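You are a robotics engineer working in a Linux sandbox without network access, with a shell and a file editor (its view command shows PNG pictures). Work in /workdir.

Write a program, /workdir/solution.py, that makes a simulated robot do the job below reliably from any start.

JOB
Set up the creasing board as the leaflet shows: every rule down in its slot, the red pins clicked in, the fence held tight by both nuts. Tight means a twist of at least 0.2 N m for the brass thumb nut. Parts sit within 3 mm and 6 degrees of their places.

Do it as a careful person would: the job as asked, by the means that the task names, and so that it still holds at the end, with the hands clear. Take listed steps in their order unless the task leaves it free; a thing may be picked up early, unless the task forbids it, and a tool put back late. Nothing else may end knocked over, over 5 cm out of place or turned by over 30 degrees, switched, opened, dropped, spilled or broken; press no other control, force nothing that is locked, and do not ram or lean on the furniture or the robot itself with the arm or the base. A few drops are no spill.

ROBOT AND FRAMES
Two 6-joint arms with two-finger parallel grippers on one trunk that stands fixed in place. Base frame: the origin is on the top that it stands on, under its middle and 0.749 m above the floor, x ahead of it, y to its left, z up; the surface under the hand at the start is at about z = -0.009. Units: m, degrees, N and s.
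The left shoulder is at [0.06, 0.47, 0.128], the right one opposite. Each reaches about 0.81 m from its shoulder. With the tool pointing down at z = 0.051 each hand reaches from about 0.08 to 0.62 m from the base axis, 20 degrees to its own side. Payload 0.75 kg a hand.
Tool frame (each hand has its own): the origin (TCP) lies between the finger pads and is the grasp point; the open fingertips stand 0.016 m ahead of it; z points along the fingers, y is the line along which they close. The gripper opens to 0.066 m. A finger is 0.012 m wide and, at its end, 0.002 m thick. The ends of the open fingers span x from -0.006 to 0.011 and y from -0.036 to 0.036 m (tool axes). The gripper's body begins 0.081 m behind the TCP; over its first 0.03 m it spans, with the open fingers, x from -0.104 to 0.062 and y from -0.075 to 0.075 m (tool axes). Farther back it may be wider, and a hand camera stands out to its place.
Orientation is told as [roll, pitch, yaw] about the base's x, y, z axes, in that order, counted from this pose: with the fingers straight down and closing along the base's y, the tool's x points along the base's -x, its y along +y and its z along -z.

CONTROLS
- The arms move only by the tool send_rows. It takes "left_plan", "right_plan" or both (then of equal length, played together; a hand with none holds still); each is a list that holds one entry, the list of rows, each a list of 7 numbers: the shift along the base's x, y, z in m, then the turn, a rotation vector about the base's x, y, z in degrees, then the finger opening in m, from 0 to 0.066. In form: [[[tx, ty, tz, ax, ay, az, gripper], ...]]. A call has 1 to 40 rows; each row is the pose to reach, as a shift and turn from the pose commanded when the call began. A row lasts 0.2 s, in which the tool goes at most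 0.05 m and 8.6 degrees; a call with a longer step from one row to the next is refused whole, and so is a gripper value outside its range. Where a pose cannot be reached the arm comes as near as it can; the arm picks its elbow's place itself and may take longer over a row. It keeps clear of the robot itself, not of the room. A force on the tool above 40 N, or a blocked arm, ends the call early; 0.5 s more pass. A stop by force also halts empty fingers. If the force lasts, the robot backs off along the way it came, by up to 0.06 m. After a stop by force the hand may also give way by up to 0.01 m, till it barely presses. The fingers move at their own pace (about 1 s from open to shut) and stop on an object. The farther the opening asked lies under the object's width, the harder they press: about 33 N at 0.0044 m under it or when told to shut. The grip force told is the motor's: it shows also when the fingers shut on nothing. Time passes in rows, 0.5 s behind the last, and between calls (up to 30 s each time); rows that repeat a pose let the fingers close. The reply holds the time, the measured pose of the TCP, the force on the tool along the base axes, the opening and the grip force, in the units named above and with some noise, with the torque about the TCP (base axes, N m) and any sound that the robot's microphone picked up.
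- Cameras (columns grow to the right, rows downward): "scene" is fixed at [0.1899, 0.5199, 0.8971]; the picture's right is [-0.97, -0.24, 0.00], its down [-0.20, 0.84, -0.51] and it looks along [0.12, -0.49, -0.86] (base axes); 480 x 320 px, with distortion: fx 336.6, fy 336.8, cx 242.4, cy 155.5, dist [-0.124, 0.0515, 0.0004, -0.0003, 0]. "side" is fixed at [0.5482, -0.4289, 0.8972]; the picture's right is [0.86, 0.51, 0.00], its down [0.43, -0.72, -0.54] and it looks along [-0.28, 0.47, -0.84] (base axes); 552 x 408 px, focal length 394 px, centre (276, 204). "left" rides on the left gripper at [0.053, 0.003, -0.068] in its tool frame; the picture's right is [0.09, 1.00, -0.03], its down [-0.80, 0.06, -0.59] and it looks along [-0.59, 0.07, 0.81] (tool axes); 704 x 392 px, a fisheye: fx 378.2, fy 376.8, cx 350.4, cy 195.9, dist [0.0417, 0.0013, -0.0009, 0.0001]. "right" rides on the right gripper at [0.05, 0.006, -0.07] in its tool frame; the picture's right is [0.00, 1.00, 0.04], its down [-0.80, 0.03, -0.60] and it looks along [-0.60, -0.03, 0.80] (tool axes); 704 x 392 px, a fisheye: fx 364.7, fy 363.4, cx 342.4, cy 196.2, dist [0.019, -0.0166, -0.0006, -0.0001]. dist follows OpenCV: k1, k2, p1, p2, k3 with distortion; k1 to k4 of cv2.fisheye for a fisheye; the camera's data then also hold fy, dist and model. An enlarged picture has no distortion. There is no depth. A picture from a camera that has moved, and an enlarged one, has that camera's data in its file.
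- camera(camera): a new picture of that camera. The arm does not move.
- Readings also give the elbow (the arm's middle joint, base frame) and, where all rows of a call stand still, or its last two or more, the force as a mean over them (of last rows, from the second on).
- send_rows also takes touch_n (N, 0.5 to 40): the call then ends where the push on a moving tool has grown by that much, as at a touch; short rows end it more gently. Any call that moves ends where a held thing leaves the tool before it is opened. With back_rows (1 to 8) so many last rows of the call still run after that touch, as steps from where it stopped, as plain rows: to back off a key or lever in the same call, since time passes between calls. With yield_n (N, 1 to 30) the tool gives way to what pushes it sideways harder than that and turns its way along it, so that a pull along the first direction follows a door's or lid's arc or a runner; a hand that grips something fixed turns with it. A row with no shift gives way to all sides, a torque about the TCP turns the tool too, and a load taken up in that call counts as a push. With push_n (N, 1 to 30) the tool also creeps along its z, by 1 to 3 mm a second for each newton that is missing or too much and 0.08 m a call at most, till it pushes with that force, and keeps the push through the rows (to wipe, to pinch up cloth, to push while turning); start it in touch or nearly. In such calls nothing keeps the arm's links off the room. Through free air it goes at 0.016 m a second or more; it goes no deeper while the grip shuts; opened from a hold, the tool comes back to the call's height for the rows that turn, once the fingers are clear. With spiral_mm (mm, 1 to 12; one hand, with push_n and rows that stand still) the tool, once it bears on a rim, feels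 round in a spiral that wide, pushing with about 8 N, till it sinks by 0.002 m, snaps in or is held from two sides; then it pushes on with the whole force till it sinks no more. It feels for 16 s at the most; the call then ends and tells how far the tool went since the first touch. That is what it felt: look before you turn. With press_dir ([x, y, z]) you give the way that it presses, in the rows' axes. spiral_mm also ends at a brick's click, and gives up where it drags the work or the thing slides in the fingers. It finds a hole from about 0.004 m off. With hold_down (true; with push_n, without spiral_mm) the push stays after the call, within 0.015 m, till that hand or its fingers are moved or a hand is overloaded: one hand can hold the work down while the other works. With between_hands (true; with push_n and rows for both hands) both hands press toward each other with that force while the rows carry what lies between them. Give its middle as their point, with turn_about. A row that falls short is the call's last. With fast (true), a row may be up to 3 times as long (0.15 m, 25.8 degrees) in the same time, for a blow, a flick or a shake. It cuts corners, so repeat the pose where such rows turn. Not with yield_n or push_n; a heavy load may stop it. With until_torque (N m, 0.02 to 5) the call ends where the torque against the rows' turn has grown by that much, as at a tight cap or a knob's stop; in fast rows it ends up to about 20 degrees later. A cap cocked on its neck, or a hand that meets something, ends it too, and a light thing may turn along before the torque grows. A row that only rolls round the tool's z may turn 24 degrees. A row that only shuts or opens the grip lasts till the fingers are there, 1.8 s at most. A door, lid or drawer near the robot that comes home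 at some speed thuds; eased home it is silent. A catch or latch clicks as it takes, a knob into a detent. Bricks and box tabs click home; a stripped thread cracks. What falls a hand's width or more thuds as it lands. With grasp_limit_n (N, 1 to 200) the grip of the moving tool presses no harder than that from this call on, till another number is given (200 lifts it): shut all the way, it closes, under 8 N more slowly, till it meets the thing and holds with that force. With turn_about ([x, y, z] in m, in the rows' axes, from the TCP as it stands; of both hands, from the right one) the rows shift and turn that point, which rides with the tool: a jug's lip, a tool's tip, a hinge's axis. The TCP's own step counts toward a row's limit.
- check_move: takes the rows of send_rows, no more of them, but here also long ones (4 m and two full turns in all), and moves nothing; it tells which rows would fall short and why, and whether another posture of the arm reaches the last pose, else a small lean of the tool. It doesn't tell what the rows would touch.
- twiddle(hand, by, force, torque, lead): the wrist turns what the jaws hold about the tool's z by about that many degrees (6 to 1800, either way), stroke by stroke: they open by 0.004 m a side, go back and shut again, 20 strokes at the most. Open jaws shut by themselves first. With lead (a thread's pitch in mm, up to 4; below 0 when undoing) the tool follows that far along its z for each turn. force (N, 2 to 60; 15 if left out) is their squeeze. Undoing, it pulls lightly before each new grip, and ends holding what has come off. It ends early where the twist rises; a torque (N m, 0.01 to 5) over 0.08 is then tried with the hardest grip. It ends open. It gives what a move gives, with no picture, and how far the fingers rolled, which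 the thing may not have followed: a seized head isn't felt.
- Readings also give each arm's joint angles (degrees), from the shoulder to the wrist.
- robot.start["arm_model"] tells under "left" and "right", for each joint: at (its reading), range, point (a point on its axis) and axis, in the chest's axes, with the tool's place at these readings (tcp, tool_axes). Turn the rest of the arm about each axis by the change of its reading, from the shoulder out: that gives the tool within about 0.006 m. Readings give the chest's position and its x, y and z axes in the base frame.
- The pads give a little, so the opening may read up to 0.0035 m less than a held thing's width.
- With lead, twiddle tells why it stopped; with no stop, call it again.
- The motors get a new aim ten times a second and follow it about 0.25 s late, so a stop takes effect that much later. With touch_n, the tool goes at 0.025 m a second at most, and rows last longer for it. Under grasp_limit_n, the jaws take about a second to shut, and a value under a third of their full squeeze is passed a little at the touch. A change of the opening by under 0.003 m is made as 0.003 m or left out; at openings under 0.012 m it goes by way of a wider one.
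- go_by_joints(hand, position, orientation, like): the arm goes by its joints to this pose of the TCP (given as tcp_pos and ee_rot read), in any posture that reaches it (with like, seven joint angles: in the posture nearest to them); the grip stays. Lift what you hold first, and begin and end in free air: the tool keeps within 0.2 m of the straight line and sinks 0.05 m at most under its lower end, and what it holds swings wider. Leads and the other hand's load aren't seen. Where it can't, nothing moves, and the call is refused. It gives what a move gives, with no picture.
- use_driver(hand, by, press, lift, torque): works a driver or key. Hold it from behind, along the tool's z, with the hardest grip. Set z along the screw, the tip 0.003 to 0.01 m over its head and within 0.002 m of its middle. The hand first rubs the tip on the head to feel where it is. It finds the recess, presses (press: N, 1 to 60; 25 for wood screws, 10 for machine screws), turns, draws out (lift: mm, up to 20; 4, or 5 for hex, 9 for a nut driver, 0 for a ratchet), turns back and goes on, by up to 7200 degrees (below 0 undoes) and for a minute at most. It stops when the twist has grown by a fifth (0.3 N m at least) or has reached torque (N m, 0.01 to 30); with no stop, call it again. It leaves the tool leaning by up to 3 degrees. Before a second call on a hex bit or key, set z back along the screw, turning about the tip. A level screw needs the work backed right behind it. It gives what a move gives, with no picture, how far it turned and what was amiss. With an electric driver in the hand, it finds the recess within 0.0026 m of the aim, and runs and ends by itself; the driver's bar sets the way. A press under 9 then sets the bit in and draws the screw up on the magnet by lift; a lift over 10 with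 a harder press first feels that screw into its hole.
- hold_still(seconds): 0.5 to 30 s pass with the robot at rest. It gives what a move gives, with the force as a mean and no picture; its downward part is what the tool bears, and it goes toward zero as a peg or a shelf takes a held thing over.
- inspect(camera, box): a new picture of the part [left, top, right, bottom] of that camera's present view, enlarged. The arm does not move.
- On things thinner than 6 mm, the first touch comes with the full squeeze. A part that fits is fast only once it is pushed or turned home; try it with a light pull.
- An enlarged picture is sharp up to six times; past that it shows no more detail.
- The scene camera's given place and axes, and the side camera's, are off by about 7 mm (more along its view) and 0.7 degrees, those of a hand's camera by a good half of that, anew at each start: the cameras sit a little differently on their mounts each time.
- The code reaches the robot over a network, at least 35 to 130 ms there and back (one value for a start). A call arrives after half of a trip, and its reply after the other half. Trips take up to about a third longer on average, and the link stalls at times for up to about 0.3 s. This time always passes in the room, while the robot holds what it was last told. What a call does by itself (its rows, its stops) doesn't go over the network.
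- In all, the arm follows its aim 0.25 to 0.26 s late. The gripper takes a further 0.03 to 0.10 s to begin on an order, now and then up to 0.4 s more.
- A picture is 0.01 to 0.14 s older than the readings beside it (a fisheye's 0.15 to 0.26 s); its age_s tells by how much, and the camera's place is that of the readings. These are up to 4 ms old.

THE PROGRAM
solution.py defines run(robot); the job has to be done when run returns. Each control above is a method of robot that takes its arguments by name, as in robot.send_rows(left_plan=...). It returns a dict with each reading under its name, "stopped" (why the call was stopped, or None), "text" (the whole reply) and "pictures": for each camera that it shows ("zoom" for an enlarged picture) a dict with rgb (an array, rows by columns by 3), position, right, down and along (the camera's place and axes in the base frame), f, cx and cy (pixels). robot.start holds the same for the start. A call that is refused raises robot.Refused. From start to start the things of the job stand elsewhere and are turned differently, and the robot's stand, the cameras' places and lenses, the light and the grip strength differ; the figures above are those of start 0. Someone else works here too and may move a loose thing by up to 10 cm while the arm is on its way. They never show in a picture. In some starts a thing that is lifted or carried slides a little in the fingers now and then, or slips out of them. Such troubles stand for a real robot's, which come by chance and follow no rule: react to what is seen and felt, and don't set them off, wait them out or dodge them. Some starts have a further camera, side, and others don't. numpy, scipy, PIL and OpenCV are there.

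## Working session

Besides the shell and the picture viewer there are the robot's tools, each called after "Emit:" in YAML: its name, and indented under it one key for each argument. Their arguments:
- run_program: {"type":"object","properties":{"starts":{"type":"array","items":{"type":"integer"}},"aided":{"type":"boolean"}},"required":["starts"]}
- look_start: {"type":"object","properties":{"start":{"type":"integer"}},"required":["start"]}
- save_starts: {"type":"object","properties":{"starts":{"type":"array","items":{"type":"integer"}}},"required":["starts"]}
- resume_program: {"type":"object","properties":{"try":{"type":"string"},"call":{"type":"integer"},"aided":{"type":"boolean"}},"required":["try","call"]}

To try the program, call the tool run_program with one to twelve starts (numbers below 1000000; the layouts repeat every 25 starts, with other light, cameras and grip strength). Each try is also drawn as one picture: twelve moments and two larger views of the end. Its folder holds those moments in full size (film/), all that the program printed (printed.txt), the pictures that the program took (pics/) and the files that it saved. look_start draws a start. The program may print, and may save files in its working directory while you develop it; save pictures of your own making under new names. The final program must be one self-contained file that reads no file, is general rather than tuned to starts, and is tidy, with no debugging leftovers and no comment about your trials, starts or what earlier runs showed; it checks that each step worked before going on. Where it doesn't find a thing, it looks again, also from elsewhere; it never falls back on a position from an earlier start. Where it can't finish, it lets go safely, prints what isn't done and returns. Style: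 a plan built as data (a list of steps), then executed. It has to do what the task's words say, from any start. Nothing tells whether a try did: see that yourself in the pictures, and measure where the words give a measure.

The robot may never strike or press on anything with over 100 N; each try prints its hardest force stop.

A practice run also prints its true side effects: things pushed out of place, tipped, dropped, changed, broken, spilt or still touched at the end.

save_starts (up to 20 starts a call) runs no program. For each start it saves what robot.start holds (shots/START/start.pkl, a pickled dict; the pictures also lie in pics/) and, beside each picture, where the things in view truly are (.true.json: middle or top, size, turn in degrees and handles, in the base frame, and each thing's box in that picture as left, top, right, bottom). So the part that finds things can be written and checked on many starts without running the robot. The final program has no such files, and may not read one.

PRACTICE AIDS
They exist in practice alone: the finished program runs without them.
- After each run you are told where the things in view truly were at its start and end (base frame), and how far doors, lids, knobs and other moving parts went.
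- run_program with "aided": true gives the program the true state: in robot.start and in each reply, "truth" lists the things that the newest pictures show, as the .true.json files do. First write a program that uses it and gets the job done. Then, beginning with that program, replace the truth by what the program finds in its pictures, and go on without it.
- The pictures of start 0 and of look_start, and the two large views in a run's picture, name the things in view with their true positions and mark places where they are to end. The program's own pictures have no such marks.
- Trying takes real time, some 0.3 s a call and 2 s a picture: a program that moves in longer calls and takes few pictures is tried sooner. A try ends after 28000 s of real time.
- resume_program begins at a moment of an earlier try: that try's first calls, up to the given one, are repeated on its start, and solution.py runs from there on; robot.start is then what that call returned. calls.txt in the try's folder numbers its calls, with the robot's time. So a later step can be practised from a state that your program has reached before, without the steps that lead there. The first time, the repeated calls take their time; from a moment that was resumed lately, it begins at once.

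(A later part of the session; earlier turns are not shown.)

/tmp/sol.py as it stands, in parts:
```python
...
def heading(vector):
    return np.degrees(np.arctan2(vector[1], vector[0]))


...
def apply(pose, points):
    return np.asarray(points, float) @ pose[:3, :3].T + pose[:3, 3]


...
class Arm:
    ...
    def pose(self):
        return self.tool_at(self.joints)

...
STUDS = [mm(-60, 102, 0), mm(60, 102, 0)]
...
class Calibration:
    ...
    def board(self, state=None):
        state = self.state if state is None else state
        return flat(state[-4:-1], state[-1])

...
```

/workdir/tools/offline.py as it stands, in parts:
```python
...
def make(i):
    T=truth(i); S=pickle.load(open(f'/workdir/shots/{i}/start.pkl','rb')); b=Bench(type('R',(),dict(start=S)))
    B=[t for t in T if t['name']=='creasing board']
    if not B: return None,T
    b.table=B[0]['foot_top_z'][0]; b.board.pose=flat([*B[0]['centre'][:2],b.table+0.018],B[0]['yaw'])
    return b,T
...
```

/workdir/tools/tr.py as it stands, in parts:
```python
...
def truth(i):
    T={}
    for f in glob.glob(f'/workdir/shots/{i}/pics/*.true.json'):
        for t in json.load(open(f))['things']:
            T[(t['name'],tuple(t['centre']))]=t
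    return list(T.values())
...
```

```bash
cd /workdir/tools && ls && cat rp.py ed.py resume.py dev.py offline.py show.py shw.py tru.py tr.py
```

```text
aims.py
am.py
base.py
bfit.py
cam.py
dev.py
ed.py
jj.py
m.py
offline.py
resume.py
rp.py
show.py
shw.py
tr.py
tru.py
"""from rp import * : loads src/* into this namespace; Replay(run) fake robot"""
import sys,glob,pickle,os
sys.path.insert(0,'/workdir'); sys.path.insert(0,'/workdir/tools')
if os.path.exists('/workdir/v/a.png'): os.remove('/workdir/v/a.png')
from build import source
from m import mont,plot
ECHO=True
_s=source(os.environ.get('EXP')).replace("_run = globals().get('experiment') or run","_run = globals().get('experiment') or globals().get('run')"); open('/tmp/sol.py','w').write(_s)
exec(compile(_s,'/tmp/sol.py','exec'))
def rdir(r): return r if os.path.isdir(r) else sorted(glob.glob(f'/workdir/runs/*{r}'))[-1]
def img(r,n):
    return cv2.imread(picmap(r)[n])[:,:,::-1].copy()
import functools
@functools.cache
def picmap(r):
    fs=sorted((f for f in glob.glob(f'{rdir(r)}/pics/*.png') if '/000_' not in f),key=lambda f:int(os.path.basename(f).split('_')[0]))
    return dict(zip([i for i,l in enumerate(log(r)) if i and l[2].get('pictures')],fs))
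@functools.cache
def log(r): return pickle.load(open(rdir(r)+'/log.pkl','rb'))
def notes(r): return pickle.load(open(rdir(r)+'/notes.pkl','rb'))
class End(BaseException): pass
class Replay:
    class Refused(Exception): pass
    def __init__(s,r): s.d=rdir(r); s.log=log(r); s.start=s.log[0][2]; s.n=0
    def __getattr__(s,name):
        def f(**k):
            s.n+=1
            if s.n>=len(s.log) or s.log[s.n][0]!=name: raise End(f'replay ends at {s.n}: {name}')
            r=dict(s.log[s.n][2])
            if 'refused' in r: raise s.Refused(r['refused'])
            r['pictures']={n:dict(p,rgb=img(s.d,s.n)) for n,p in r['pictures'].items()}
            return r
        return f
time.sleep=lambda s:None
def u8(a): return np.ascontiguousarray(np.clip(a,0,255).astype(np.uint8))
def gray(a,lo=None,hi=None):
    a=np.asarray(a,float); lo=a.min() if lo is None else lo; hi=a.max() if hi is None else hi
    return np.repeat(u8((a-lo)/(hi-lo+1e-9)*255)[...,None],3,2)
def dots(im,uv,col=(255,0,255),r=1):
    for p in np.reshape(uv,(-1,2)):
        if abs(p).max()<5000: cv2.circle(im,(int(round(p[0]*16)),int(round(p[1]*16))),int(r*16),col,-1,cv2.LINE_AA,4)
    return im
def up(a): return np.ascontiguousarray(a[::-1,::-1])
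class Run:
    """calibrated access to the pictures of a run"""
    def __init__(s,r,cal=None):
        s.r=r; s.L=log(r); s.R=Replay(r); s.N=notes(r); c=[n for n in notes(cal or r) if 'errors' in n][-1]
        if cal: s.R.start=log(cal)[0][2]
        s.A={h:Arm(s.R,h) for h in('left','right')}; s.board=c['board']; s.n0=0 if cal else c['n']; s.table=s.board[2,3]-0.018
        for a,e in zip(s.A.values(),c['errors']): a.errors=e; a.finger_margin=3
        s.pics=[n for n in picmap(r) if n>s.n0]
    def at(s,n):
        while 'left_tcp_pos' not in s.L[n][2]: n-=1
        for a in s.A.values(): a.read(s.L[n][2])
    def pic(s,n):
        s.at(n); s.R.n=n-1; s.arm=s.A[s.L[n][1]['camera']]; return s.arm.look()
def crop(p,P,half,size=260,pts=None,im=None):
    """crop round world point P, half in metres; pts: world points to mark"""
    c=p.project(P); k=size/2/(half*p.focal/apply(inv(p.pose),P)[2]); M=np.array([[k,0,size/2-k*c[0]],[0,k,size/2-k*c[1]]])
    o=cv2.warpAffine(u8(p.rgb) if im is None else im,M,(size,size),flags=cv2.INTER_CUBIC)
    if pts is not None: dots(o,(p.project(pts)-c)*k+size/2)
    return o
def moves(r):
    """(n, side, q before, q after, aim rows) for every send_rows, from the log alone"""
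    L=log(r); A={h:Arm(Replay(r),h) for h in('left','right')}; C={}; out=[]
    for n,(name,k,rep) in enumerate(L):
        if 'left_tcp_pos' not in rep: continue
        for h,a in A.items():
            q0=a.joints; a.read(rep)
            if name=='go_by_joints' and k['hand']==h: o=k['orientation']; C[h]=hand(k['position'],o[2],o[1],o[0])
            elif name=='send_rows' and h+'_plan' in k and h in C:
                aims=[a.chain.inverse(C[h])]
                for row in k[h+'_plan'][0]:
                    P=twist(np.r_[0,0,0,row[3:6]])@C[h]; P[:3,3]=C[h][:3,3]+row[:3]; aims.append(a.chain.inverse(P))
                C[h]=P
                if rep['stopped'] or len(k)>1 and set(k)-{h+'_plan','grasp_limit_n'}: del C[h]
                else: out.append((n,h,q0,a.joints,np.array(aims)))
            elif name=='twiddle' and k['hand']==h: C.pop(h,0)
    return out
def edit(p):
    global s,path
    import glob
    path=glob.glob(f'/workdir/src/{p}*')[0] if '/' not in p else p; s=open(path).read()
def rep(a,b):
    global s
    assert s.count(a)==1,(s.count(a),a)
    s=s.replace(a,b); open(path,'w').write(s)
"""resume.py exp/x.py run call : builds a dev solution.py whose resumed(robot) gives a Bench as it was at that call"""
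import sys; sys.path.insert(0,'/workdir/tools')
from rp import *
import base64
exp,r,call=sys.argv[1],sys.argv[2],int(sys.argv[3])
L=log(r); N=[n for n in notes(r) if n['n']<=call]
A={h:Arm(Replay(r),h) for h in('left','right')}; C={h:a.chain.forward(a.aim) for h,a in A.items()}; O={h:OPEN for h in A}; K={h:False for h in A}
for name,k,rep in L[1:call+1]:
    if 'left_tcp_pos' not in rep: continue
    for h,a in A.items():
        a.read(rep)
        if name=='go_by_joints' and k['hand']==h: o=k['orientation']; C[h]=hand(k['position'],o[2],o[1],o[0]); K[h]=True
        elif name=='send_rows' and h+'_plan' in k:
            row=k[h+'_plan'][0][-1]; P=twist(np.r_[0,0,0,row[3:6]])@C[h]; P[:3,3]=C[h][:3,3]+row[:3]; O[h]=row[6]; K[h]=False
            C[h]=a.chain.forward(a.joints) if rep['stopped'] else P
c=[n for n in N if 'errors' in n][-1]
start=dict(L[0][2]); start['pictures']={n:{a:b for a,b in p.items() if a!='rgb'} for n,p in start['pictures'].items()}; start.pop('truth',0)
def last(key,default=None): return ([n[key] for n in N if key in n] or [default])[-1]
S=dict(start=start,errors=c['errors'],board=last('board'),holder=last('holder'),table=c['board'][2,3]-0.018,foot=last('foot'),aims=[A[h].chain.inverse(C[h]) for h in A],openings=list(O.values()),parked=list(K.values()),stiction=last('stiction'))
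pre=f'''
import pickle as _p, base64 as _b
_S=_p.loads(_b.b64decode({base64.b64encode(pickle.dumps(S))!r}))
def resumed(robot):
    now=robot.start; robot.start=_S['start']; robot.log[0]=('start',{{}},_S['start']); bench=Bench(robot)
    if 'left_tcp_pos' not in now: now=robot.hold_still(seconds=0.5)
    for i,a in enumerate(bench.arms):
        a.errors=_S['errors'][i]; a.aim=_S['aims'][i]; a.opening=_S['openings'][i]; a.parked=_S['parked'][i]; a.finger_margin=3; a.read(now)
        if _S['stiction'] is not None: a.stiction=_S['stiction'][i]
    bench.board=Block("board",BOARD_HALF,SLOTS,board_edges,_S['board']); bench.holder=Block("rule holder",HOLDER_HALF,HOLDER_SLOTS,holder_edges,_S['holder'])
    bench.table=_S['table']; bench.leaflet_foot=_S['foot']
    note(errors=_S['errors'],board=_S['board'],foot=_S['foot'],stiction=_S['stiction'])
    return bench
'''
open('/tmp/exp_resumed.py','w').write(pre+open(exp).read())
s=source('/tmp/exp_resumed.py'); compile(s,'solution.py','exec'); open('/workdir/solution.py','w').write(s); print('ok',len(s.splitlines()))


# ---- development recorder
import pickle as _pickle, traceback as _tb
class Rec:
    def __init__(s, robot):
        s.r = robot; s.Refused = robot.Refused; s.start = robot.start; s.n = 0; s.log = [('start', {}, robot.start)]
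    def __getattr__(s, name):
        def f(**k):
            s.n += 1
            try: r = getattr(s.r, name)(**k)
            except s.Refused as e:
                s.log.append((name, k, dict(refused=str(e)))); dbg('REFUSED', name, e); raise
            c = dict(r); c['pictures'] = {n: {a: b for a, b in p.items() if a != 'rgb'} for n, p in (r.get('pictures') or {}).items()}
            s.log.append((name, k, c))
            extra = {a: b for a, b in r.items() if a not in s.start and a != 'truth' and 'joints allow' not in a and 'mean force' not in a and 'stop' not in a and b is not None}
            if extra and name not in ('inspect', 'camera'): dbg('   !', str(extra)[:300])
            if r.get('stopped'): dbg('   STOP', r['stopped'])
            return r
        return f
_REC = None; _LINES = []; _NOTES = []
np.set_printoptions(precision=2, suppress=True, linewidth=200)
def dbg(*a):
    line = '%4d ' % (_REC.n if _REC else 0) + ' '.join('%.2f' % x if isinstance(x, float) else str(x) for x in a); _LINES.append(line)
    if globals().get('ECHO'): print(line)
def note(**k): _NOTES.append(dict(k, n=_REC.n if _REC else 0))
def six(v): return np.r_[v[:3] * 1000, v[3:]]
_run = globals().get('experiment') or run
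def run(robot):
    global _REC
    _REC = Rec(robot); t0 = time.process_time()
    try: _run(_REC)
    except Exception:
        dbg(_tb.format_exc()); print(_tb.format_exc()[-600:])
    finally:
        dbg('cpu', time.process_time() - t0)
        if not globals().get('ECHO'):
            _pickle.dump(_REC.log, open('log.pkl', 'wb')); _pickle.dump(_NOTES, open('notes.pkl', 'wb')); open('dbg.txt', 'w').write('\n'.join(_LINES) + '\n')
"""offline.py starts..: planner on the true layouts"""
import sys; sys.path.insert(0,'/workdir/tools')
import rp
from rp import *
from tr import truth
rp.ECHO=False
def make(i):
    T=truth(i); S=pickle.load(open(f'/workdir/shots/{i}/start.pkl','rb')); b=Bench(type('R',(),dict(start=S)))
    B=[t for t in T if t['name']=='creasing board']
    if not B: return None,T
    b.table=B[0]['foot_top_z'][0]; b.board.pose=flat([*B[0]['centre'][:2],b.table+0.018],B[0]['yaw'])
    return b,T
def route(b,place,pose):
    s=''
    for _ in range(4):
        try: g,arm,hold,target=next_leg(b,place,pose,[])
        except Trouble as e: return s+'FAIL'
        s+=f'{arm.side[0]}{rp._LINES[-1].split()[2][:-3]}'
        while hold.takes and best_seat(b,arm,hold,target)[0]==np.inf:
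            arm.load=Load(target,hold,inv(hold.tool))
            try: o,hold=meeting(b,arm)
            except Exception: return s+'NOMEET'
            finally: arm.load=None
            arm=b.other(arm); s+='h'
        if target is place: return s
        pose=b.board.pose@target.pose; s+='>'
        if place.kind is PIN and tilt(pose)<60: pose=lifted(pose@turn(Y,50),-0.008)
    return s+'LOOP'
if __name__=='__main__':
  for i in map(int,sys.argv[1:]):
    b,T=make(i); t0=time.time()
    if b is None: print(i,'no board'); continue
    out=[]
    for name,places in (('long creasing rule',RULE_PLACES[:2]),('medium creasing rule',RULE_PLACES[2:4]),('short creasing rule',RULE_PLACES[4:]),('red side pin',PIN_PLACES),('blue fence bar',[FENCE_PLACE]),('brass thumb nut',NUT_PLACES)):
        things=[t for t in T if t['name']==name]; H=[t for t in T if 'rule' in t['name']]; hc=np.mean([t['centre'] for t in H],0) if H else mm(300,350,0)
        for place,t in zip(sorted(places,key=lambda p:-norm((b.board.pose@p.pose)[:3,3]-hc)),things):
            P=flat(t['centre'],t['yaw'])@turn(X,90 if t['tilt']==90 else 0)
            d=base_distance(b,P)
            if d<0.186: P=shift((0.186-d)*unit((P[:3,3]-b.arms[0].chain.shoulder)*[1,1,0]))@P
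            out.append(route(b,place,P))
            if place.kind is NUT:
                _,a,h,sw=best_stroke(b,b.board.pose@place.pose); out[-1]+=f'[{a.side[0]}{LEANS[NUT.holds.index(h)]}:{sw}]'
            b.filled.append(place)
        out.append('|')
    print(i,' '.join(out),round(time.time()-t0),flush=True)
"""show.py run first last [cols scale]: montage of the pictures taken in calls first..last"""
import sys; sys.path.insert(0,'/workdir/tools')
from rp import *
r=sys.argv[1]; ns=[n for n in picmap(r) if int(sys.argv[2])<=n<=int(sys.argv[3])]
ims=[cv2.putText(up(img(r,n)),str(n),(10,690),0,1.6,(255,255,0),3) for n in ns]
cols=int(sys.argv[4]) if len(sys.argv)>4 else min(5,len(ims))
mont(ims,cols,'/workdir/v/a.png',float(sys.argv[5]) if len(sys.argv)>5 else min(0.6,1.9/cols))
"""shw.py cols scale run:n,n,n run:n.. : montage of given pictures"""
import sys; sys.path.insert(0,'/workdir/tools')
from rp import *
ims=[]
for a in sys.argv[3:]:
    r,ns=a.split(':')
    for n in map(int,ns.split(',')): ims.append(cv2.putText(up(img(r,n)),f'{r.split("start")[-1]}:{n}',(10,690),0,1.6,(255,255,0),3))
mont(ims,int(sys.argv[1]),'/workdir/v/a.png',float(sys.argv[2]))
"""tru.py run first last word..: true poses at the pictures"""
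import sys; sys.path.insert(0,'/workdir/tools')
from rp import *
r=sys.argv[1]; L=log(r); last=None
for n in range(int(sys.argv[2]),min(len(L),int(sys.argv[3])+1)):
    t=L[n][2].get('truth')
    if t and L[n][2].get('pictures'):
        s=' '.join(f"{x['name'][:9]}{[round(v*1000) for v in x['centre']]} y{x.get('yaw')} t{x.get('tilt')}" for x in t if any(w in x['name'] for w in sys.argv[4:]))
        if s!=last: print(n,s)
        last=s
import json,glob
def truth(i):
    T={}
    for f in glob.glob(f'/workdir/shots/{i}/pics/*.true.json'):
        for t in json.load(open(f))['things']:
            T[(t['name'],tuple(t['centre']))]=t
    return list(T.values())
if __name__=='__main__':
  for i in range(25):
    print('---',i)
    T=truth(i)
    s=''
    for t in sorted(T,key=lambda t:t['name']):
        if 'creasing rule' in t['name']: continue
        s+=f"{t['name'].split()[-2][:5]}{t['name'].split()[-1]} {t['centre']} y{t['yaw']:.0f} t{t['tilt']}; "
    print(s)
    print([ (t['name'][0],t['size'][0],t['tilt']) for t in T if 'creasing rule' in t['name']], [t['size'] for t in T if t['name'] in('creasing board','slotted rule holder')])
```

```bash
cd /workdir && ls runs | tail -20; du -sh runs; df -h . | tail -1; cat runs/025_start19/dbg.txt | grep -v creep | cut -c1-200 | sed -n 1,400p | tail -150
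```

```text
017_start19
018_start13
018_start19
018_start3
019_start1
019_start19
020_start0
020_start13
020_start14
020_start2
020_start22
020_start5
021_start13
022_start14
023_start14
024_start14
025_start0
025_start15
025_start19
025_start21
2.4G	runs
/dev/vda        252G  3.9G   78G   5% /
 800 hover 42 0.84 [ 0.2   0.23  0.05 -0.17  0.06  0.05]
 810 close 12.60 [-0.41 -0.21 -1.93 -0.08 -0.13  0.11]
 813 load 12.40 22 0.85 [ 1.43  0.16 -2.13  0.65  3.82 -0.  ]
 814 track board 39 0.93 [ 0.21 -0.22  0.05  0.   -0.01  0.  ]
 827 INSERT red pin 0 4.56
 833 track board 105 0.90 [-0.1   0.23 -0.32 -0.   -0.   -0.01]
 837 stereo red pin [1.67 0.14] 0.80 [422.31 103.86  31.85] tilt 3.79
 837 height red pin 7.16
 837 leg 1.57 left 0 place
 839 hover 29 0.58 [-0.06  0.41  0.05 -0.04  0.03 -0.  ]
 850 close 12.60 [ 0.21 -0.77 -1.66  0.26 -0.14 -0.01]
 853 load 12.40 21 0.88 [ 0.07  0.08  0.39  0.7   1.13 -0.  ]
 854 track board 39 0.91 [ 0.08 -0.43  0.06 -0.   -0.   -0.01]
 866 INSERT red pin 0 6.47
 872 track board 104 0.89 [-0.18  0.29  0.12 -0.01 -0.    0.  ]
 876 stereo red pin [1.59 0.39] 0.74 [423.2  102.26  31.11] tilt 1.75
 876 height red pin 6.24
 896    ! {'heard': 'snap'}
 900 CLICK ['snap', ''] 28
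 905 track board 109 0.93 [-0.04  0.11  0.03 -0.   -0.   -0.  ]
 909 stereo red pin [1.54 0.3 ] 0.71 [422.96 102.47  24.68] tilt 0.73
 909 height red pin -0.22
 909 STEP red pin
 914 leads red pin [(0.26, array([ 392.74, -130.88,    8.68]))]
 918 stereo red pin [1.74 0.75] 0.80 [ 384.29 -132.15   24.52] tilt 0.11
 918 height red pin inf
 918 leg 89.15 left 7 place
 922 hover 39 0.70 [-0.52 -0.12 -0.08 -0.    0.03  0.27]
 927 close 12.60 [-0.17  0.83  0.31 -0.32  0.28 -0.09]
 930 load 12.60 24 0.63 [ 2.98 -0.04 -0.92  0.18  4.68  0.02]
 931 track board 44 1.00 [ 0.1  -0.22 -0.03  0.01 -0.    0.05]
 943 INSERT red pin 0 4.33
 949 track board 90 0.88 [ 0.06  0.04  0.05 -0.   -0.01 -0.05]
 953 stereo red pin [1.66 0.46] 0.76 [420.72 184.76  30.36] tilt 8.81
 953 height red pin 6.63
 953 leg 8.41 left 0 place
 955 hover 42 0.84 [ 0.02  0.01  0.08 -0.15  0.13  0.22]
 965 close 12.60 [-0.34  0.26 -1.19 -0.05  0.06 -0.22]
 968 load 12.60 24 0.92 [ 1.08 -0.04 -2.77  0.66  3.38  0.  ]
 969 track board 28 1.00 [ 0.1  -0.1  -0.03 -0.    0.    0.01]
 982 INSERT red pin 0 2.83
 988 track board 91 0.88 [ 0.25  0.21  0.15 -0.01 -0.01 -0.01]
 992 stereo red pin [1.65 0.34] 0.77 [422.22 183.5   30.3 ] tilt 3.54
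 992 height red pin 5.27
1006    ! {'heard': 'snap'}
1008 CLICK ['snap', ''] 16
1013 track board 93 0.91 [-0.48  0.01 -0.15  0.   -0.   -0.01]
1017 stereo red pin [1.54 0.58] 0.68 [422.82 182.44  24.87] tilt 0.54
1017 height red pin -0.21
1017 STEP fence
1021 leads fence []
1023 leads fence [(0.22, array([374.13, -39.92,   8.68]))]
1027 stereo fence [1.74 1.12] 0.79 [397.   -41.92   5.45] tilt 0.13
1027 height fence inf
1027 leg 16.74 right 0 place
1029 hover 79 0.84 [0.1  0.04 0.06 0.   0.01 0.06]
1039 close 23.60 [ 0.31 -0.74 -0.55  0.14  0.02  0.04]
1042 load 23.60 63 0.79 [ 0.53  0.14 -0.42 -0.18 -0.01 -0.06]
1043 track board 0 0.00 [0. 0. 0. 0. 0. 0.]
1045 track board 56 0.88 [ 0.01 -0.24 -0.23 -0.    0.    0.03]
1066 INSERT fence 0 -0.19
1073 track board 88 1.00 [ 0.13  0.17  0.31 -0.01  0.   -0.01]
1077 stereo fence [1.5  0.92] 0.69 [308.    21.52  24.  ] tilt 0.76
1077 height fence -0.28
1077 STEP thumb nut
1082 leads thumb nut [(0.36, array([ 373.93, -258.41,    8.68])), (0.25, array([ 111.58, -126.32,    8.68]))]
1086 stereo thumb nut [1.88 1.63 0.59] 0.96 [ 112.19 -126.24    3.64] tilt 0.68
1086 height thumb nut inf
1086 leg 0.26 right 0 place
1088 hover 86 0.96 [-0.22  0.15  0.18  0.07 -0.    0.2 ]
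1099 close 25.20 [-0.07  0.01 -1.64 -0.04 -0.01 -0.02]
1102 load 25.20 61 0.98 [-0.15  0.17  0.51  0.14  0.21 -0.  ]
1103 track board 28 1.00 [ 0.16 -0.29 -0.11 -0.01  0.    0.03]
1113 INSERT thumb nut 0 6.50
1120 track board 64 1.00 [-0.05  0.38 -0.09 -0.01 -0.   -0.05]
1124 stereo thumb nut [1.85 1.53 0.78] 0.95 [247.98  20.64  46.32] tilt 0.29
1124 height thumb nut 6.56
1126 hover 84 0.93 [ 0.18 -0.07  0.01 -0.13  0.02 -0.09]
1138 close 25.20 [ 0.44 -0.22 -0.72 -0.03 -0.12  0.05]
1140 twists [0.   0.07]
1140 stroke left 0 300 300 1160.14 [-0.3   0.08  5.79] [ 1.8 -3.7 -4.8]
1146 hover 83 0.92 [ 0.19 -0.16 -0.12 -0.17 -0.03  0.2 ]
1157 close 25.20 [-0.21  0.08 -0.32 -0.08 -0.09  0.21]
1159 twists [ 0. -0.]
1159 stroke left 0 300 300 860.14 [-0.04 -0.04  4.89] [  5.7 -12.    2.2]
1165 hover 81 0.90 [-0.01 -0.05 -0.13 -0.17  0.02  0.26]
1176 close 25.20 [ 0.31  0.03 -2.02  0.17  0.2   0.14]
1178 twists [0.   0.08]
1178 stroke left 0 300 300 560.14 [ 0.14 -0.05  3.75] [ 0.4 -0.8 -9.2]
1184 hover 82 0.91 [-0.22 -0.09  0.25 -0.06  0.04  0.29]
1195 close 25.20 [-0.23  0.04 -0.17  0.05 -0.01  0.12]
1197 twists [0.   0.02]
1197 stroke left 0 300 300 260.14 [ 0.28 -0.34  3.22] [ 0.2  0.3 -2.6]
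1203 hover 83 0.92 [-0.23  0.32  0.06 -0.11  0.05  0.14]
1214 close 25.20 [ 0.06 -0.09 -1.03  0.04  0.03  0.25]
1219 twists [0.   0.02 0.05 0.09 0.06]
1219 stroke left 0 300 300 -39.86 [-0.17 -0.01  2.28] [-3.6  6.8  0.7]
1225 hover 83 0.92 [ 0.21 -0.02  0.1  -0.07  0.02  0.01]
1236 close 25.20 [-0.04  0.02 -1.04  0.07  0.09  0.09]
1256 twists [ 0.    0.01  0.01  0.04  0.06  0.09  0.04  0.11  0.05  0.06  0.04  0.01 -0.01  0.02  0.03  0.02  0.09  0.04  0.06  0.06  0.03]
1256 stroke left 0 300 300.00 -339.86 [-0.89  0.71  1.48] [-6.2 13.7 -4.5]
1262 hover 82 0.91 [ 0.05 -0.42 -0.03 -0.12  0.01  0.4 ]
1273 close 25.20 [ 0.11  0.21 -0.09 -0.21 -0.08  0.09]
1293 twists [0.   0.03 0.04 0.07 0.01 0.01 0.04 0.04 0.12 0.07 0.06 0.   0.05 0.02 0.07 0.05 0.03 0.09 0.07 0.03 0.02]
1293 stroke left 0 300 300.00 -639.86 [-0.59  0.43  0.76] [ 2.6 -7.6  3.2]
1299 hover 83 0.92 [ 0.05  0.12 -0.15 -0.13  0.08  0.47]
1310 close 25.20 [ 0.69 -0.27 -1.56 -0.09  0.12  0.03]
1317 twists [ 0.   -0.02  0.07  0.02  0.15  0.26  0.37  0.34] TIGHT
1317 stroke left 0 300 85.00 -724.86 [-2.36 -0.    0.61] [ 0.1 -3.7  6.2]
1322 hover 86 0.96 [ 1.83  0.41 -0.08 -0.08  0.02  6.72]
1332 close 25.20 [-0.03 -0.2  -0.38  0.    0.11 -0.12]
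1334 twists [0.   0.39 0.37] TIGHT
1334 stroke left 0 300 20.00 -744.86 [-1.88 -1.73  0.82] [ 1.8 -7.7  1.4]
1340 track board 64 1.00 [-0.39  0.31  0.03 -0.   -0.01 -0.14]
1344 stereo thumb nut [1.67 1.4  0.52] 0.79 [247.42  21.07  39.87] tilt 1.72
1344 height thumb nut -0.12
1344 STEP thumb nut
1349 leads thumb nut [(0.36, array([ 374.34, -258.56,    8.68]))]
1353 stereo thumb nut [1.83 1.55 0.61] 0.92 [ 374.96 -258.62    3.8 ] tilt 0.80
1353 height thumb nut inf
1353 leg 12.56 right 1 place
1355 hover 87 0.97 [-0.18 -0.34  0.26  0.07 -0.01 -0.04]
1366 close 25.20 [-1.81 -0.16 -1.64 -0.02 -0.14 -0.13]
1369 load 25.20 64 1.00 [-0.05  0.24 -0.2  -0.11 -0.03 -0.01]
1370 track board 11 1.00 [-0.46  0.   -0.   -0.    0.    0.05]
1372 track board 66 1.00 [ 0.08 -0.24 -0.33 -0.    0.    0.02]
1384 INSERT thumb nut 0 6.01
1391 track board 63 1.00 [ 0.08  0.37  0.38 -0.   -0.01 -0.01]
1395 stereo thumb nut [1.76 1.45 0.69] 0.87 [367.41  20.86  46.53] tilt 1.03
1395 height thumb nut 6.68
1397 hover 86 0.96 [ 0.34 -0.15 -0.17 -0.13  0.06 -0.18]
1409 close 25.20 [ 0.48 -0.26  0.15  0.11  0.2   0.06]
1411 twists [0.   0.03]
1411 stroke left 0 300 300 1204.53 [-0.32 -0.37  5.61] [ 3.8 -5.9 -7.2]
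1417 hover 86 0.96 [ 0.23 -0.14 -0.01 -0.13  0.1   0.43]
1428 close 25.40 [ 1.69 -0.01 -3.24  0.16  0.29  0.16]
1430 twists [0.   0.02]
1430 stroke left 0 300 300 904.53 [ 0.06 -0.3   4.5 ] [ 11.6 -15.9   1.1]
1436 hover 84 0.93 [-0.25 -0.05  0.29 -0.05  0.08  0.19]
1445 close 25.40 [ 1.25 -0.1  -0.43  0.08  0.19  0.32]
1447 twists [0.   0.07]
1447 stroke left 0 300 300 604.53 [-0.63 -0.29  3.99] [ 6.8 -7.4 -1.9]
1453 hover 84 0.93 [ 0.5  -0.13  0.01 -0.09  0.05  0.27]
1465 close 25.20 [ 1.01 -0.06 -1.93  0.1   0.03  0.12]
1467 twists [0.   0.03]
1467 stroke left 0 300 300 304.53 [ 0.29 -0.3   3.71] [  8.3 -10.3  -4.5]
1473 hover 84 0.93 [-0.31 -0.06 -0.23 -0.13  0.05  0.44]
1485 close 25.20 [-0.77 -0.05 -0.71  0.    0.14 -0.14]
1487 twists [0.   0.02]
1487 stroke left 0 300 300 4.53 [-0.34 -0.31  2.78] [-10.3  16.3  -5.1]
```

```bash
cd /workdir/tools && cat > /tmp/studs.py <<'E'
from offline import *
for i in range(25):
    b,T=make(i)
    if b is None: print(i,'no board'); continue
    s=f'{i:2d} board {b.board.pose[0,3]*1000:4.0f} {b.board.pose[1,3]*1000:4.0f} y{heading(b.board.pose[:3,0]):5.0f} sh {b.arms[0].chain.shoulder*1000} '
    for st in STUDS:
        p=apply(b.board.pose,st)
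        s+=f' | {p[0]*1000:4.0f} {p[1]*1000:4.0f} d '+' '.join(f'{norm((p-a.chain.shoulder)[:2])*1000:4.0f}' for a in b.arms)
    H=[t for t in T if 'holder' in t['name']]
    if H: s+=f"  holder {np.array(H[0]['centre'][:2])*1000} {H[0]['yaw']:.0f}"
    print(s)
print(sorted({t['name'] for i in range(25) for t in truth(i)}))
E
python3 /tmp/studs.py 2>&1 || (cp /tmp/studs.py ./_t.py && python3 _t.py)
```

```text
Traceback (most recent call last):
  File "/tmp/studs.py", line 1, in <module>
    from offline import *
ModuleNotFoundError: No module named 'offline'
 0 board  354  -14 y  -94 sh [ 60.1 470.  127.9]  |  460   39 d  588  647 |  452  -81 d  676  552  holder [303. 287.] -93
 1 board  341   54 y  -90 sh [ 60.1 470.1 128.1]  |  443  114 d  523  698 |  443   -6 d  611  602  holder [293. 312.] -93
2 no board
 3 board  224   33 y -176 sh [ 59.9 469.9 128.2]  |  291  -65 d  582  467 |  171  -73 d  554  412  holder [280. 307.] -97
 4 board  283  135 y    1 sh [ 59.9 470.1 128.2]  |  221  236 d  284  724 |  341  238 d  365  762  holder [ 397. -166.] -111
 5 board  305  -14 y  156 sh [ 59.9 470.1 128. ]  |  318 -132 d  655  426 |  209  -83 d  573  415  holder [ 355. -263.] -80
 6 board  368  108 y  -95 sh [ 59.7 470.1 128.1]  |  475  159 d  519  753 |  464   39 d  591  650  holder [ 394. -186.] -124
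 7 board  348  114 y  -86 sh [ 59.9 470.1 128. ]  |  446  181 d  482  757 |  454   61 d  568  661  holder [294. 402.] -93
 8 board  325  143 y  -86 sh [ 60.  469.9 128.1]  |  423  210 d  446  771 |  431   90 d  531  672  holder [ 367. -123.] -67
 9 board  271  107 y  -89 sh [ 60.  469.9 128. ]  |  372  169 d  434  711 |  374   49 d  525  607
10 board  371   54 y  -92 sh [ 59.9 470.1 128.1]  |  475  110 d  549  714 |  471  -10 d  632  617  holder [ 360. -229.] 85
11 board  335   93 y  -88 sh [ 59.9 470.2 128. ]  |  435  157 d  489  730 |  439   37 d  576  633  holder [360. 366.] -88
12 board  280  106 y  -92 sh [ 60.  469.8 128.1]  |  384  162 d  447  711 |  380   42 d  534  604
13 board  259  124 y   99 sh [ 59.9 470.1 127.9]  |  168   49 d  435  530 |  149  167 d  316  643  holder [ 455. -193.] -30
14 no board
15 board  377   56 y  -97 sh [ 59.9 470.2 128. ]  |  486  103 d  562  714 |  471  -16 d  637  612  holder [399. 361.] -102
16 board  282  114 y  -92 sh [ 60.1 470.  128. ]  |  386  170 d  443  719 |  382   50 d  529  612  holder [ 325. -146.] -67
17 board  324  153 y   93 sh [ 59.9 470.  127.8]  |  225   88 d  416  582 |  219  208 d  307  696  holder [ 310. -100.] 102
18 board  306   86 y  -92 sh [ 60.2 469.9 128. ]  |  410  142 d  479  705 |  406   22 d  565  602  holder [ 413. -202.] -99
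19 board  307  121 y  180 sh [ 60.2 470.  127.9]  |  367   19 d  545  577 |  247   19 d  488  523  holder [276. 409.] -103
20 board  304   59 y  -80 sh [ 59.9 470.  127.8]  |  394  136 d  473  692 |  415   18 d  575  603  holder [288. 369.] -54
21 board  379   76 y  -94 sh [ 59.9 469.9 128. ]  |  485  129 d  545  734 |  477    9 d  621  635  holder [240. 341.] -95
22 board  326  101 y  -88 sh [ 60.  470.  128.1]  |  426  165 d  477  732 |  430   45 d  564  634  holder [ 396. -183.] -90
23 board  329  167 y  -94 sh [ 60.1 470.  128.1]  |  435  220 d  451  785 |  427  100 d  521  678
24 board  371   91 y  -88 sh [ 60.  470.  128.2]  |  471  155 d  518  748 |  475   35 d  602  653  holder [393. 386.] -86
['blue fence bar', 'brass thumb nut', 'brown cocoa cake', 'creasing board', 'creasing board leaflet', 'long creasing rule', 'medium creasing rule', 'pin holder', 'red side pin', 'short creasing rule', 'slotted rule holder', 'yellow cherry cake']
```

```bash
cd /workdir && grep -v creep runs/025_start21/dbg.txt | cut -c1-220 | awk '$1>1100' | head -150
```

```text
1104 twists [ 0.   -0.   -0.03 -0.11 -0.01  0.03  0.01]
1104 stroke left 7 90 90.00 -101.98 [-0.02  0.97  3.29] [-12.2   8.   -6.9]
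1109 hover 80 0.89 [-0.78 -1.04 -0.35 -0.02  0.15  0.28]
1120 close 25.20 [-2.79  0.39 -1.25  0.22 -0.33 -0.06]
1126 twists [ 0.   -0.04 -0.11 -0.04 -0.08 -0.   -0.  ]
1126 stroke left 7 90 90.00 -191.98 [-0.14  0.51  3.03] [-14.8  11.9  -3.6]
1131 hover 81 0.90 [-0.71 -0.89 -0.48 -0.08  0.22 -0.22]
1142 close 25.20 [ 0.32 -0.27  0.04 -0.03  0.34  0.32]
1148 twists [ 0.   -0.   -0.13 -0.12 -0.02 -0.06  0.06]
1148 stroke left 7 90 90.00 -281.98 [0.14 1.09 2.19] [-13.6   9.4  -6.2]
1153 hover 86 0.96 [-0.61 -1.37 -0.11 -0.09 -0.14  0.46]
1165 close 25.20 [-0.98  0.16 -1.29 -0.06 -0.14 -0.05]
1171 twists [ 0.   -0.05 -0.06 -0.07 -0.02 -0.03  0.01]
1171 stroke left 7 90 90.00 -371.98 [-0.16  0.36  1.82] [-12.9   9.4  -5.9]
1176 hover 88 0.98 [-0.08 -0.71 -0.18 -0.11 -0.02  0.81]
1187 close 25.20 [-1.59  0.11 -1.1  -0.01 -0.12 -0.34]
1193 twists [ 0.   -0.07 -0.07 -0.06 -0.07 -0.02  0.03]
1193 stroke left 7 90 90.00 -461.98 [-0.11  0.32  1.59] [-12.1   7.9  -4.4]
1198 hover 86 0.96 [-0.23 -0.62 -0.2  -0.07 -0.02  0.43]
1209 close 25.20 [-0.36  0.02 -1.01  0.11 -0.   -0.22]
1215 twists [ 0.   -0.04 -0.07 -0.05 -0.04  0.06 -0.02]
1215 stroke left 7 90 90.00 -551.98 [-0.15  0.36  1.4 ] [-13.9   9.3  -5.7]
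1220 hover 88 0.98 [-0.18 -0.75 -0.08  0.02  0.05  0.77]
1231 close 25.20 [-1.72 -0.   -0.83 -0.07  0.17 -0.38]
1237 twists [ 0.   -0.05 -0.09 -0.07 -0.07 -0.07 -0.02]
1237 stroke left 7 90 90.00 -641.98 [-0.17  0.24  1.06] [-14.5  10.7  -3.6]
1242 hover 80 0.89 [-0.11 -0.51 -0.07 -0.12 -0.08  0.54]
1253 close 25.20 [ 0.85  0.03  0.66  0.06  0.34 -0.08]
1259 twists [ 0.   -0.02 -0.08 -0.06 -0.05 -0.03  0.04]
1259 stroke left 7 90 90.00 -731.98 [-0.35  0.3   1.11] [-13.    8.5  -6.5]
1264 hover 87 0.97 [-0.14 -0.69 -0.14 -0.07 -0.01 -0.4 ]
1275 close 25.20 [-1.62 -0.07 -1.55  0.21 -0.22  0.28]
1281 twists [ 0.   -0.02 -0.05 -0.06 -0.04 -0.03 -0.01]
1281 stroke left 7 90 90.00 -821.98 [-0.28  0.14  0.94] [-13.    9.9  -4. ]
1286 hover 86 0.96 [-0.34 -0.45 -0.24 -0.03  0.06  0.54]
1298 close 25.20 [ 0.18 -0.04  0.36  0.08  0.26  0.08]
1304 twists [ 0.    0.02 -0.02 -0.1  -0.05 -0.03  0.02]
1304 stroke left 7 90 90.00 -911.98 [-0.17  0.6   1.03] [-13.5  10.2  -6.6]
1309 hover 82 0.91 [-0.73 -0.7  -0.52  0.12  0.29 -0.07]
1320 close 25.20 [-0.87  0.07 -0.64 -0.08 -0.25 -0.31]
1326 twists [ 0.   -0.01 -0.09  0.01 -0.06 -0.04  0.02]
1326 stroke left 7 90 90.00 -1001.98 [-0.17  1.    0.41] [-12.3   9.5  -3.9]
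1331 hover 88 0.98 [-0.56 -1.33 -0.21 -0.04  0.08 -0.07]
1342 close 25.20 [-0.73 -0.23 -0.64  0.08  0.11 -0.01]
1348 twists [ 0.   -0.04 -0.02 -0.1  -0.02 -0.04  0.08]
1348 stroke left 7 90 90.00 -1091.98 [-0.36  0.6  -0.09] [-14.2  10.2  -3.3]
1353 hover 87 0.97 [-0.07 -0.83 -0.13 -0.08  0.03  1.29]
1365 close 25.20 [-0.51  0.09 -0.72 -0.08  0.13 -0.24]
1373 twists [ 0.    0.16 -0.04  0.13  0.09  0.3   0.22  0.24  0.13]
1373 stroke left 7 90 90.00 -1181.98 [-0.46  0.12  0.92] [-14.    9.4  -2.1]
1378 hover 86 0.96 [ -0.27  -0.47  -1.14  -0.22   0.22 -13.17]
1394 close 25.20 [ 0.99 -0.32  0.46  0.12  0.18  0.01]
1401 twists [0.   0.07 0.09 0.15 0.04 0.19 0.1  0.1 ]
1401 stroke left 7 90 90 -1271.98 [0.24 0.5  2.28] [-15.7  10.4  -3.7]
1406 hover 87 0.97 [-0.72 -1.06 -2.06 -0.05  0.46 -1.75]
1423 close 25.20 [-0.9   0.02 -1.26  0.06  0.15  0.  ]
1435 twists [0.   0.17 0.06 0.16 0.13 0.17 0.2  0.1  0.03 0.23 0.22 0.1  0.17]
1435 stroke left 7 120 120 -1391.98 [1.95 6.35 1.99] [-20.5  17.7  -0.3]
1440 hover 89 0.99 [-2.46 -6.76 -2.13 -0.2   0.26 -4.88]
1455 close 25.20 [ 0.5  -0.34 -1.   -0.    0.22  0.03]
1462 twists [0.   0.1  0.09 0.08 0.01 0.16 0.13 0.15]
1462 stroke left 7 105 105.00 -1496.98 [-0.04  0.71  1.29] [-8.5  4.9 -1.5]
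1467 hover 84 0.93 [ -0.58  -0.88  -1.3    0.02   0.41 -16.72]
1482 close 25.20 [ 0.3  -0.28 -0.61 -0.12 -0.14  0.15]
1487 twists [0.   0.12 0.1  0.15 0.16 0.29]
1487 stroke left 5 75 75.00 -1571.98 [0.04 3.94 0.82] [-19.7  16.5  -1. ]
1492 hover 75 0.83 [ -0.94  -4.08  -0.32  -0.01   0.25 -15.29]
1507 close 25.20 [-0.89 -0.38  0.92 -0.18 -0.08  0.17]
1511    STOP stopped in row 4 (left hand): the held thing left the tool; the commanded pose is now the measured one
1511 TROUBLE the left arm: stopped in row 4 (left hand): the held thing left the tool; the commanded pose is now the measured one
1519 track board 66 1.00 [ 2.9  -3.65  0.06 -0.    0.02 -0.7 ]
1523 stereo thumb nut [1.69 1.44 0.9 ] 0.80 [481.37  12.4   38.7 ] tilt 0.81
1523 height thumb nut 0.00
1525 hover 87 0.97 [-0.75 -0.75 -0.19 -0.14  0.01 -0.05]
1534 close 25.20 [-0.04 -0.31 -1.21  0.2  -0.13 -0.37]
1540 twists [0.   0.11 0.07 0.16 0.05 0.14 0.09]
1540 stroke left 7 90 90.00 -988.98 [ 0.04  0.29 -0.17] [-11.6   8.9   1. ]
1545 hover 88 0.98 [-0.18 -0.63 -0.14 -0.09  0.12 -2.42]
1556 close 25.20 [-0.49 -0.15 -0.41  0.13 -0.   -0.05]
1563 twists [0.   0.11 0.   0.08 0.08 0.13 0.13 0.18]
1563 stroke left 7 105 105.00 -1093.98 [-0.02 -0.12  1.27] [-16.8  11.8  -2.1]
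1568 hover 83 0.92 [ -0.42   0.14  -1.15  -0.02   0.46 -16.8 ]
1581 close 25.20 [-0.96 -0.27  0.73  0.14  0.1   0.19]
1586    STOP stopped in row 3 (left hand): the held thing left the tool; the commanded pose is now the measured one
1586 TROUBLE the left arm: stopped in row 3 (left hand): the held thing left the tool; the commanded pose is now the measured one
1594 track board 90 0.98 [ 2.75 -2.81 -0.04 -0.03  0.   -0.58]
1598 stereo thumb nut [1.52 1.35 0.62] 0.63 [482.51   8.36  37.49] tilt 2.28
1598 height thumb nut 0.04
1600 hover 88 0.98 [-0.23 -0.14 -0.19 -0.06  0.1  -0.58]
1610 close 25.20 [-1.71  0.06 -0.4   0.36 -0.39 -0.26]
1615    STOP stopped in row 4 (left hand): the held thing left the tool; the commanded pose is now the measured one
1615 TROUBLE the left arm: stopped in row 4 (left hand): the held thing left the tool; the commanded pose is now the measured one
1623 track board 71 0.51 [ 5.7  -5.93  0.12 -0.01 -0.02 -1.68]
1623 rediscover board 70 1.00 [391.64  69.89  13.77] -96.11
1625 track board 67 1.00 [ 0.   -0.11  0.04 -0.01 -0.01 -0.01]
1629 stereo thumb nut [1.37 1.23 0.83] 0.51 [486.58  -0.86  38.37] tilt 3.46
1629 height thumb nut -0.12
1631 hover 85 0.94 [-0.63 -0.21 -0.2  -0.04  0.15  0.69]
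1642 close 25.20 [-0.68 -0.23 -0.78  0.06 -0.2   0.04]
1648 twists [0.   0.09 0.06 0.12 0.08 0.16 0.1 ]
1648 stroke left 7 90 90.00 -1033.76 [-0.09 -1.36 -0.04] [-14.4  11.2  -0.8]
1653 hover 83 0.92 [-0.4   1.14 -0.18 -0.06  0.09 -2.22]
1665 close 25.20 [ 0.52 -0.18  0.17 -0.36  0.35  0.23]
1672 twists [0.   0.08 0.1  0.1  0.08 0.22 0.07 0.23]
1672 stroke left 7 90 90 -1123.76 [0.46 7.91 0.67] [-23.3  21.7  -0.8]
1677 hover 84 0.93 [-1.31 -8.08 -0.98  0.07  0.2  -1.71]
1689 close 25.20 [-1.51 -0.03 -0.57 -0.04 -0.34 -0.26]
1693    STOP stopped in row 4 (left hand): the held thing left the tool; the commanded pose is now the measured one
1693 TROUBLE the left arm: stopped in row 4 (left hand): the held thing left the tool; the commanded pose is now the measured one
1701 track board 38 0.42 [-0.73 -6.79  0.22  0.    0.01 -0.91]
1701 rediscover board 64 1.00 [398.9   62.01  14.01] -97.04
1703 track board 61 1.00 [ 0.3  -0.01 -0.03 -0.01  0.02  0.03]
1710 stereo thumb nut [1.5  1.34 0.83] 0.62 [492.68 -10.32  38.44] tilt 2.27
1710 height thumb nut -0.30
1712 hover 86 0.96 [-0.19 -1.17  0.25  0.11 -0.06  0.03]
1722 close 25.20 [-0.08 -0.14 -0.43 -0.13 -0.19  0.04]
1727 twists [0.   0.11 0.1  0.11 0.11 0.19]
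1727 stroke right 7 75 75.00 -1081.24 [-4.78 -1.64 -0.53] [-10.4 -14.2   3.7]
1732 hover 78 0.87 [ 4.3   0.48  0.26  0.16 -0.11 12.49]
1744 close 25.20 [ 1.88 -0.21 -2.42 -0.    0.21 -0.68]
1754 twists [0.   0.06 0.2  0.27 0.21 0.08 0.19 0.24 0.2  0.06 0.2 ]
1754 stroke right 7 90 90.00 -1171.24 [-1.67 -1.56  0.51] [-10.7 -14.7  -0.8]
1759 hover 85 0.94 [ 0.17 -1.14 -0.41 -0.09 -0.01  0.4 ]
1770 close 25.20 [-1.2  -0.17 -1.12  0.02  0.04 -0.17]
1778    STOP stopped in row 3 (right hand): the held thing left the tool; the commanded pose is now the measured one
1778 TROUBLE the right arm: stopped in row 3 (right hand): the held thing left the tool; the commanded pose is now the measured one
1785 track board 92 0.98 [ 1.18  0.09 -0.2  -0.02 -0.01  0.15]
1792 stereo thumb nut [1.77 1.52 0.9 ] 0.88 [493.1   -9.93  38.61] tilt 0.67
1792 height thumb nut -0.09
1794 hover 83 0.92 [ 0.22 -1.15 -0.02  0.03 -0.02 -0.38]
1806 close 25.20 [-1.47 -0.18 -2.28  0.17 -0.11  0.23]
1808 twists [0.   0.41 0.49] TIGHT
1808 stroke right 7 75 20.00 -953.56 [0.26 1.3  0.08] [18.7 17.  -4.1]
1813 hover 83 0.92 [ -1.15  -2.44   0.12   0.06  -0.04 -12.71]
1823 close 25.20 [ 0.55 -0.26 -0.36 -0.04  0.57  0.22]
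1830 twists [0.   0.1  0.04 0.11 0.07 0.24 0.01 0.14]
1830 stroke right 7 90 90 -1043.56 [-9.07  1.23 -0.64] [-14.4 -19.3   1.4]
1835 hover 84 0.93 [ 8.23 -2.6   0.81 -0.02  0.04 -2.15]
1847 close 25.20 [ 0.07 -0.42 -0.61  0.22 -0.06  0.01]
1852 twists [0.   0.14 0.08 0.12 0.11 0.17]
1852 stroke right 7 75 75.00 -1118.56 [-5.46 -0.76  0.57] [-14.4 -19.7   1.5]
1857 hover 82 0.91 [ 4.45 -0.28 -0.33  0.01 -0.07 13.48]
1866 close 25.20 [-0.71 -0.14 -1.26  0.05 -0.09 -0.48]
1872 twists [0.   0.13 0.14 0.13 0.12 0.08 0.13]
1872 stroke right 7 90 90.00 -1208.56 [-2.81 -1.34  1.49] [ -9.7 -15.4  -2.4]
1877 hover 80 0.89 [ 1.39 -0.36 -1.47 -0.05  0.08 -0.04]
1889 close 25.20 [-1.8  -0.15 -2.86  0.2   0.24  0.03]
1891 twists [0.   0.46 0.44] TIGHT
1891 stroke right 7 75 20.00 -1228.56 [0.24 1.48 1.16] [18.4 15.6 -3.4]
1896 hover 83 0.92 [ -1.53  -2.9   -0.81   0.02  -0.03 -12.91]
```

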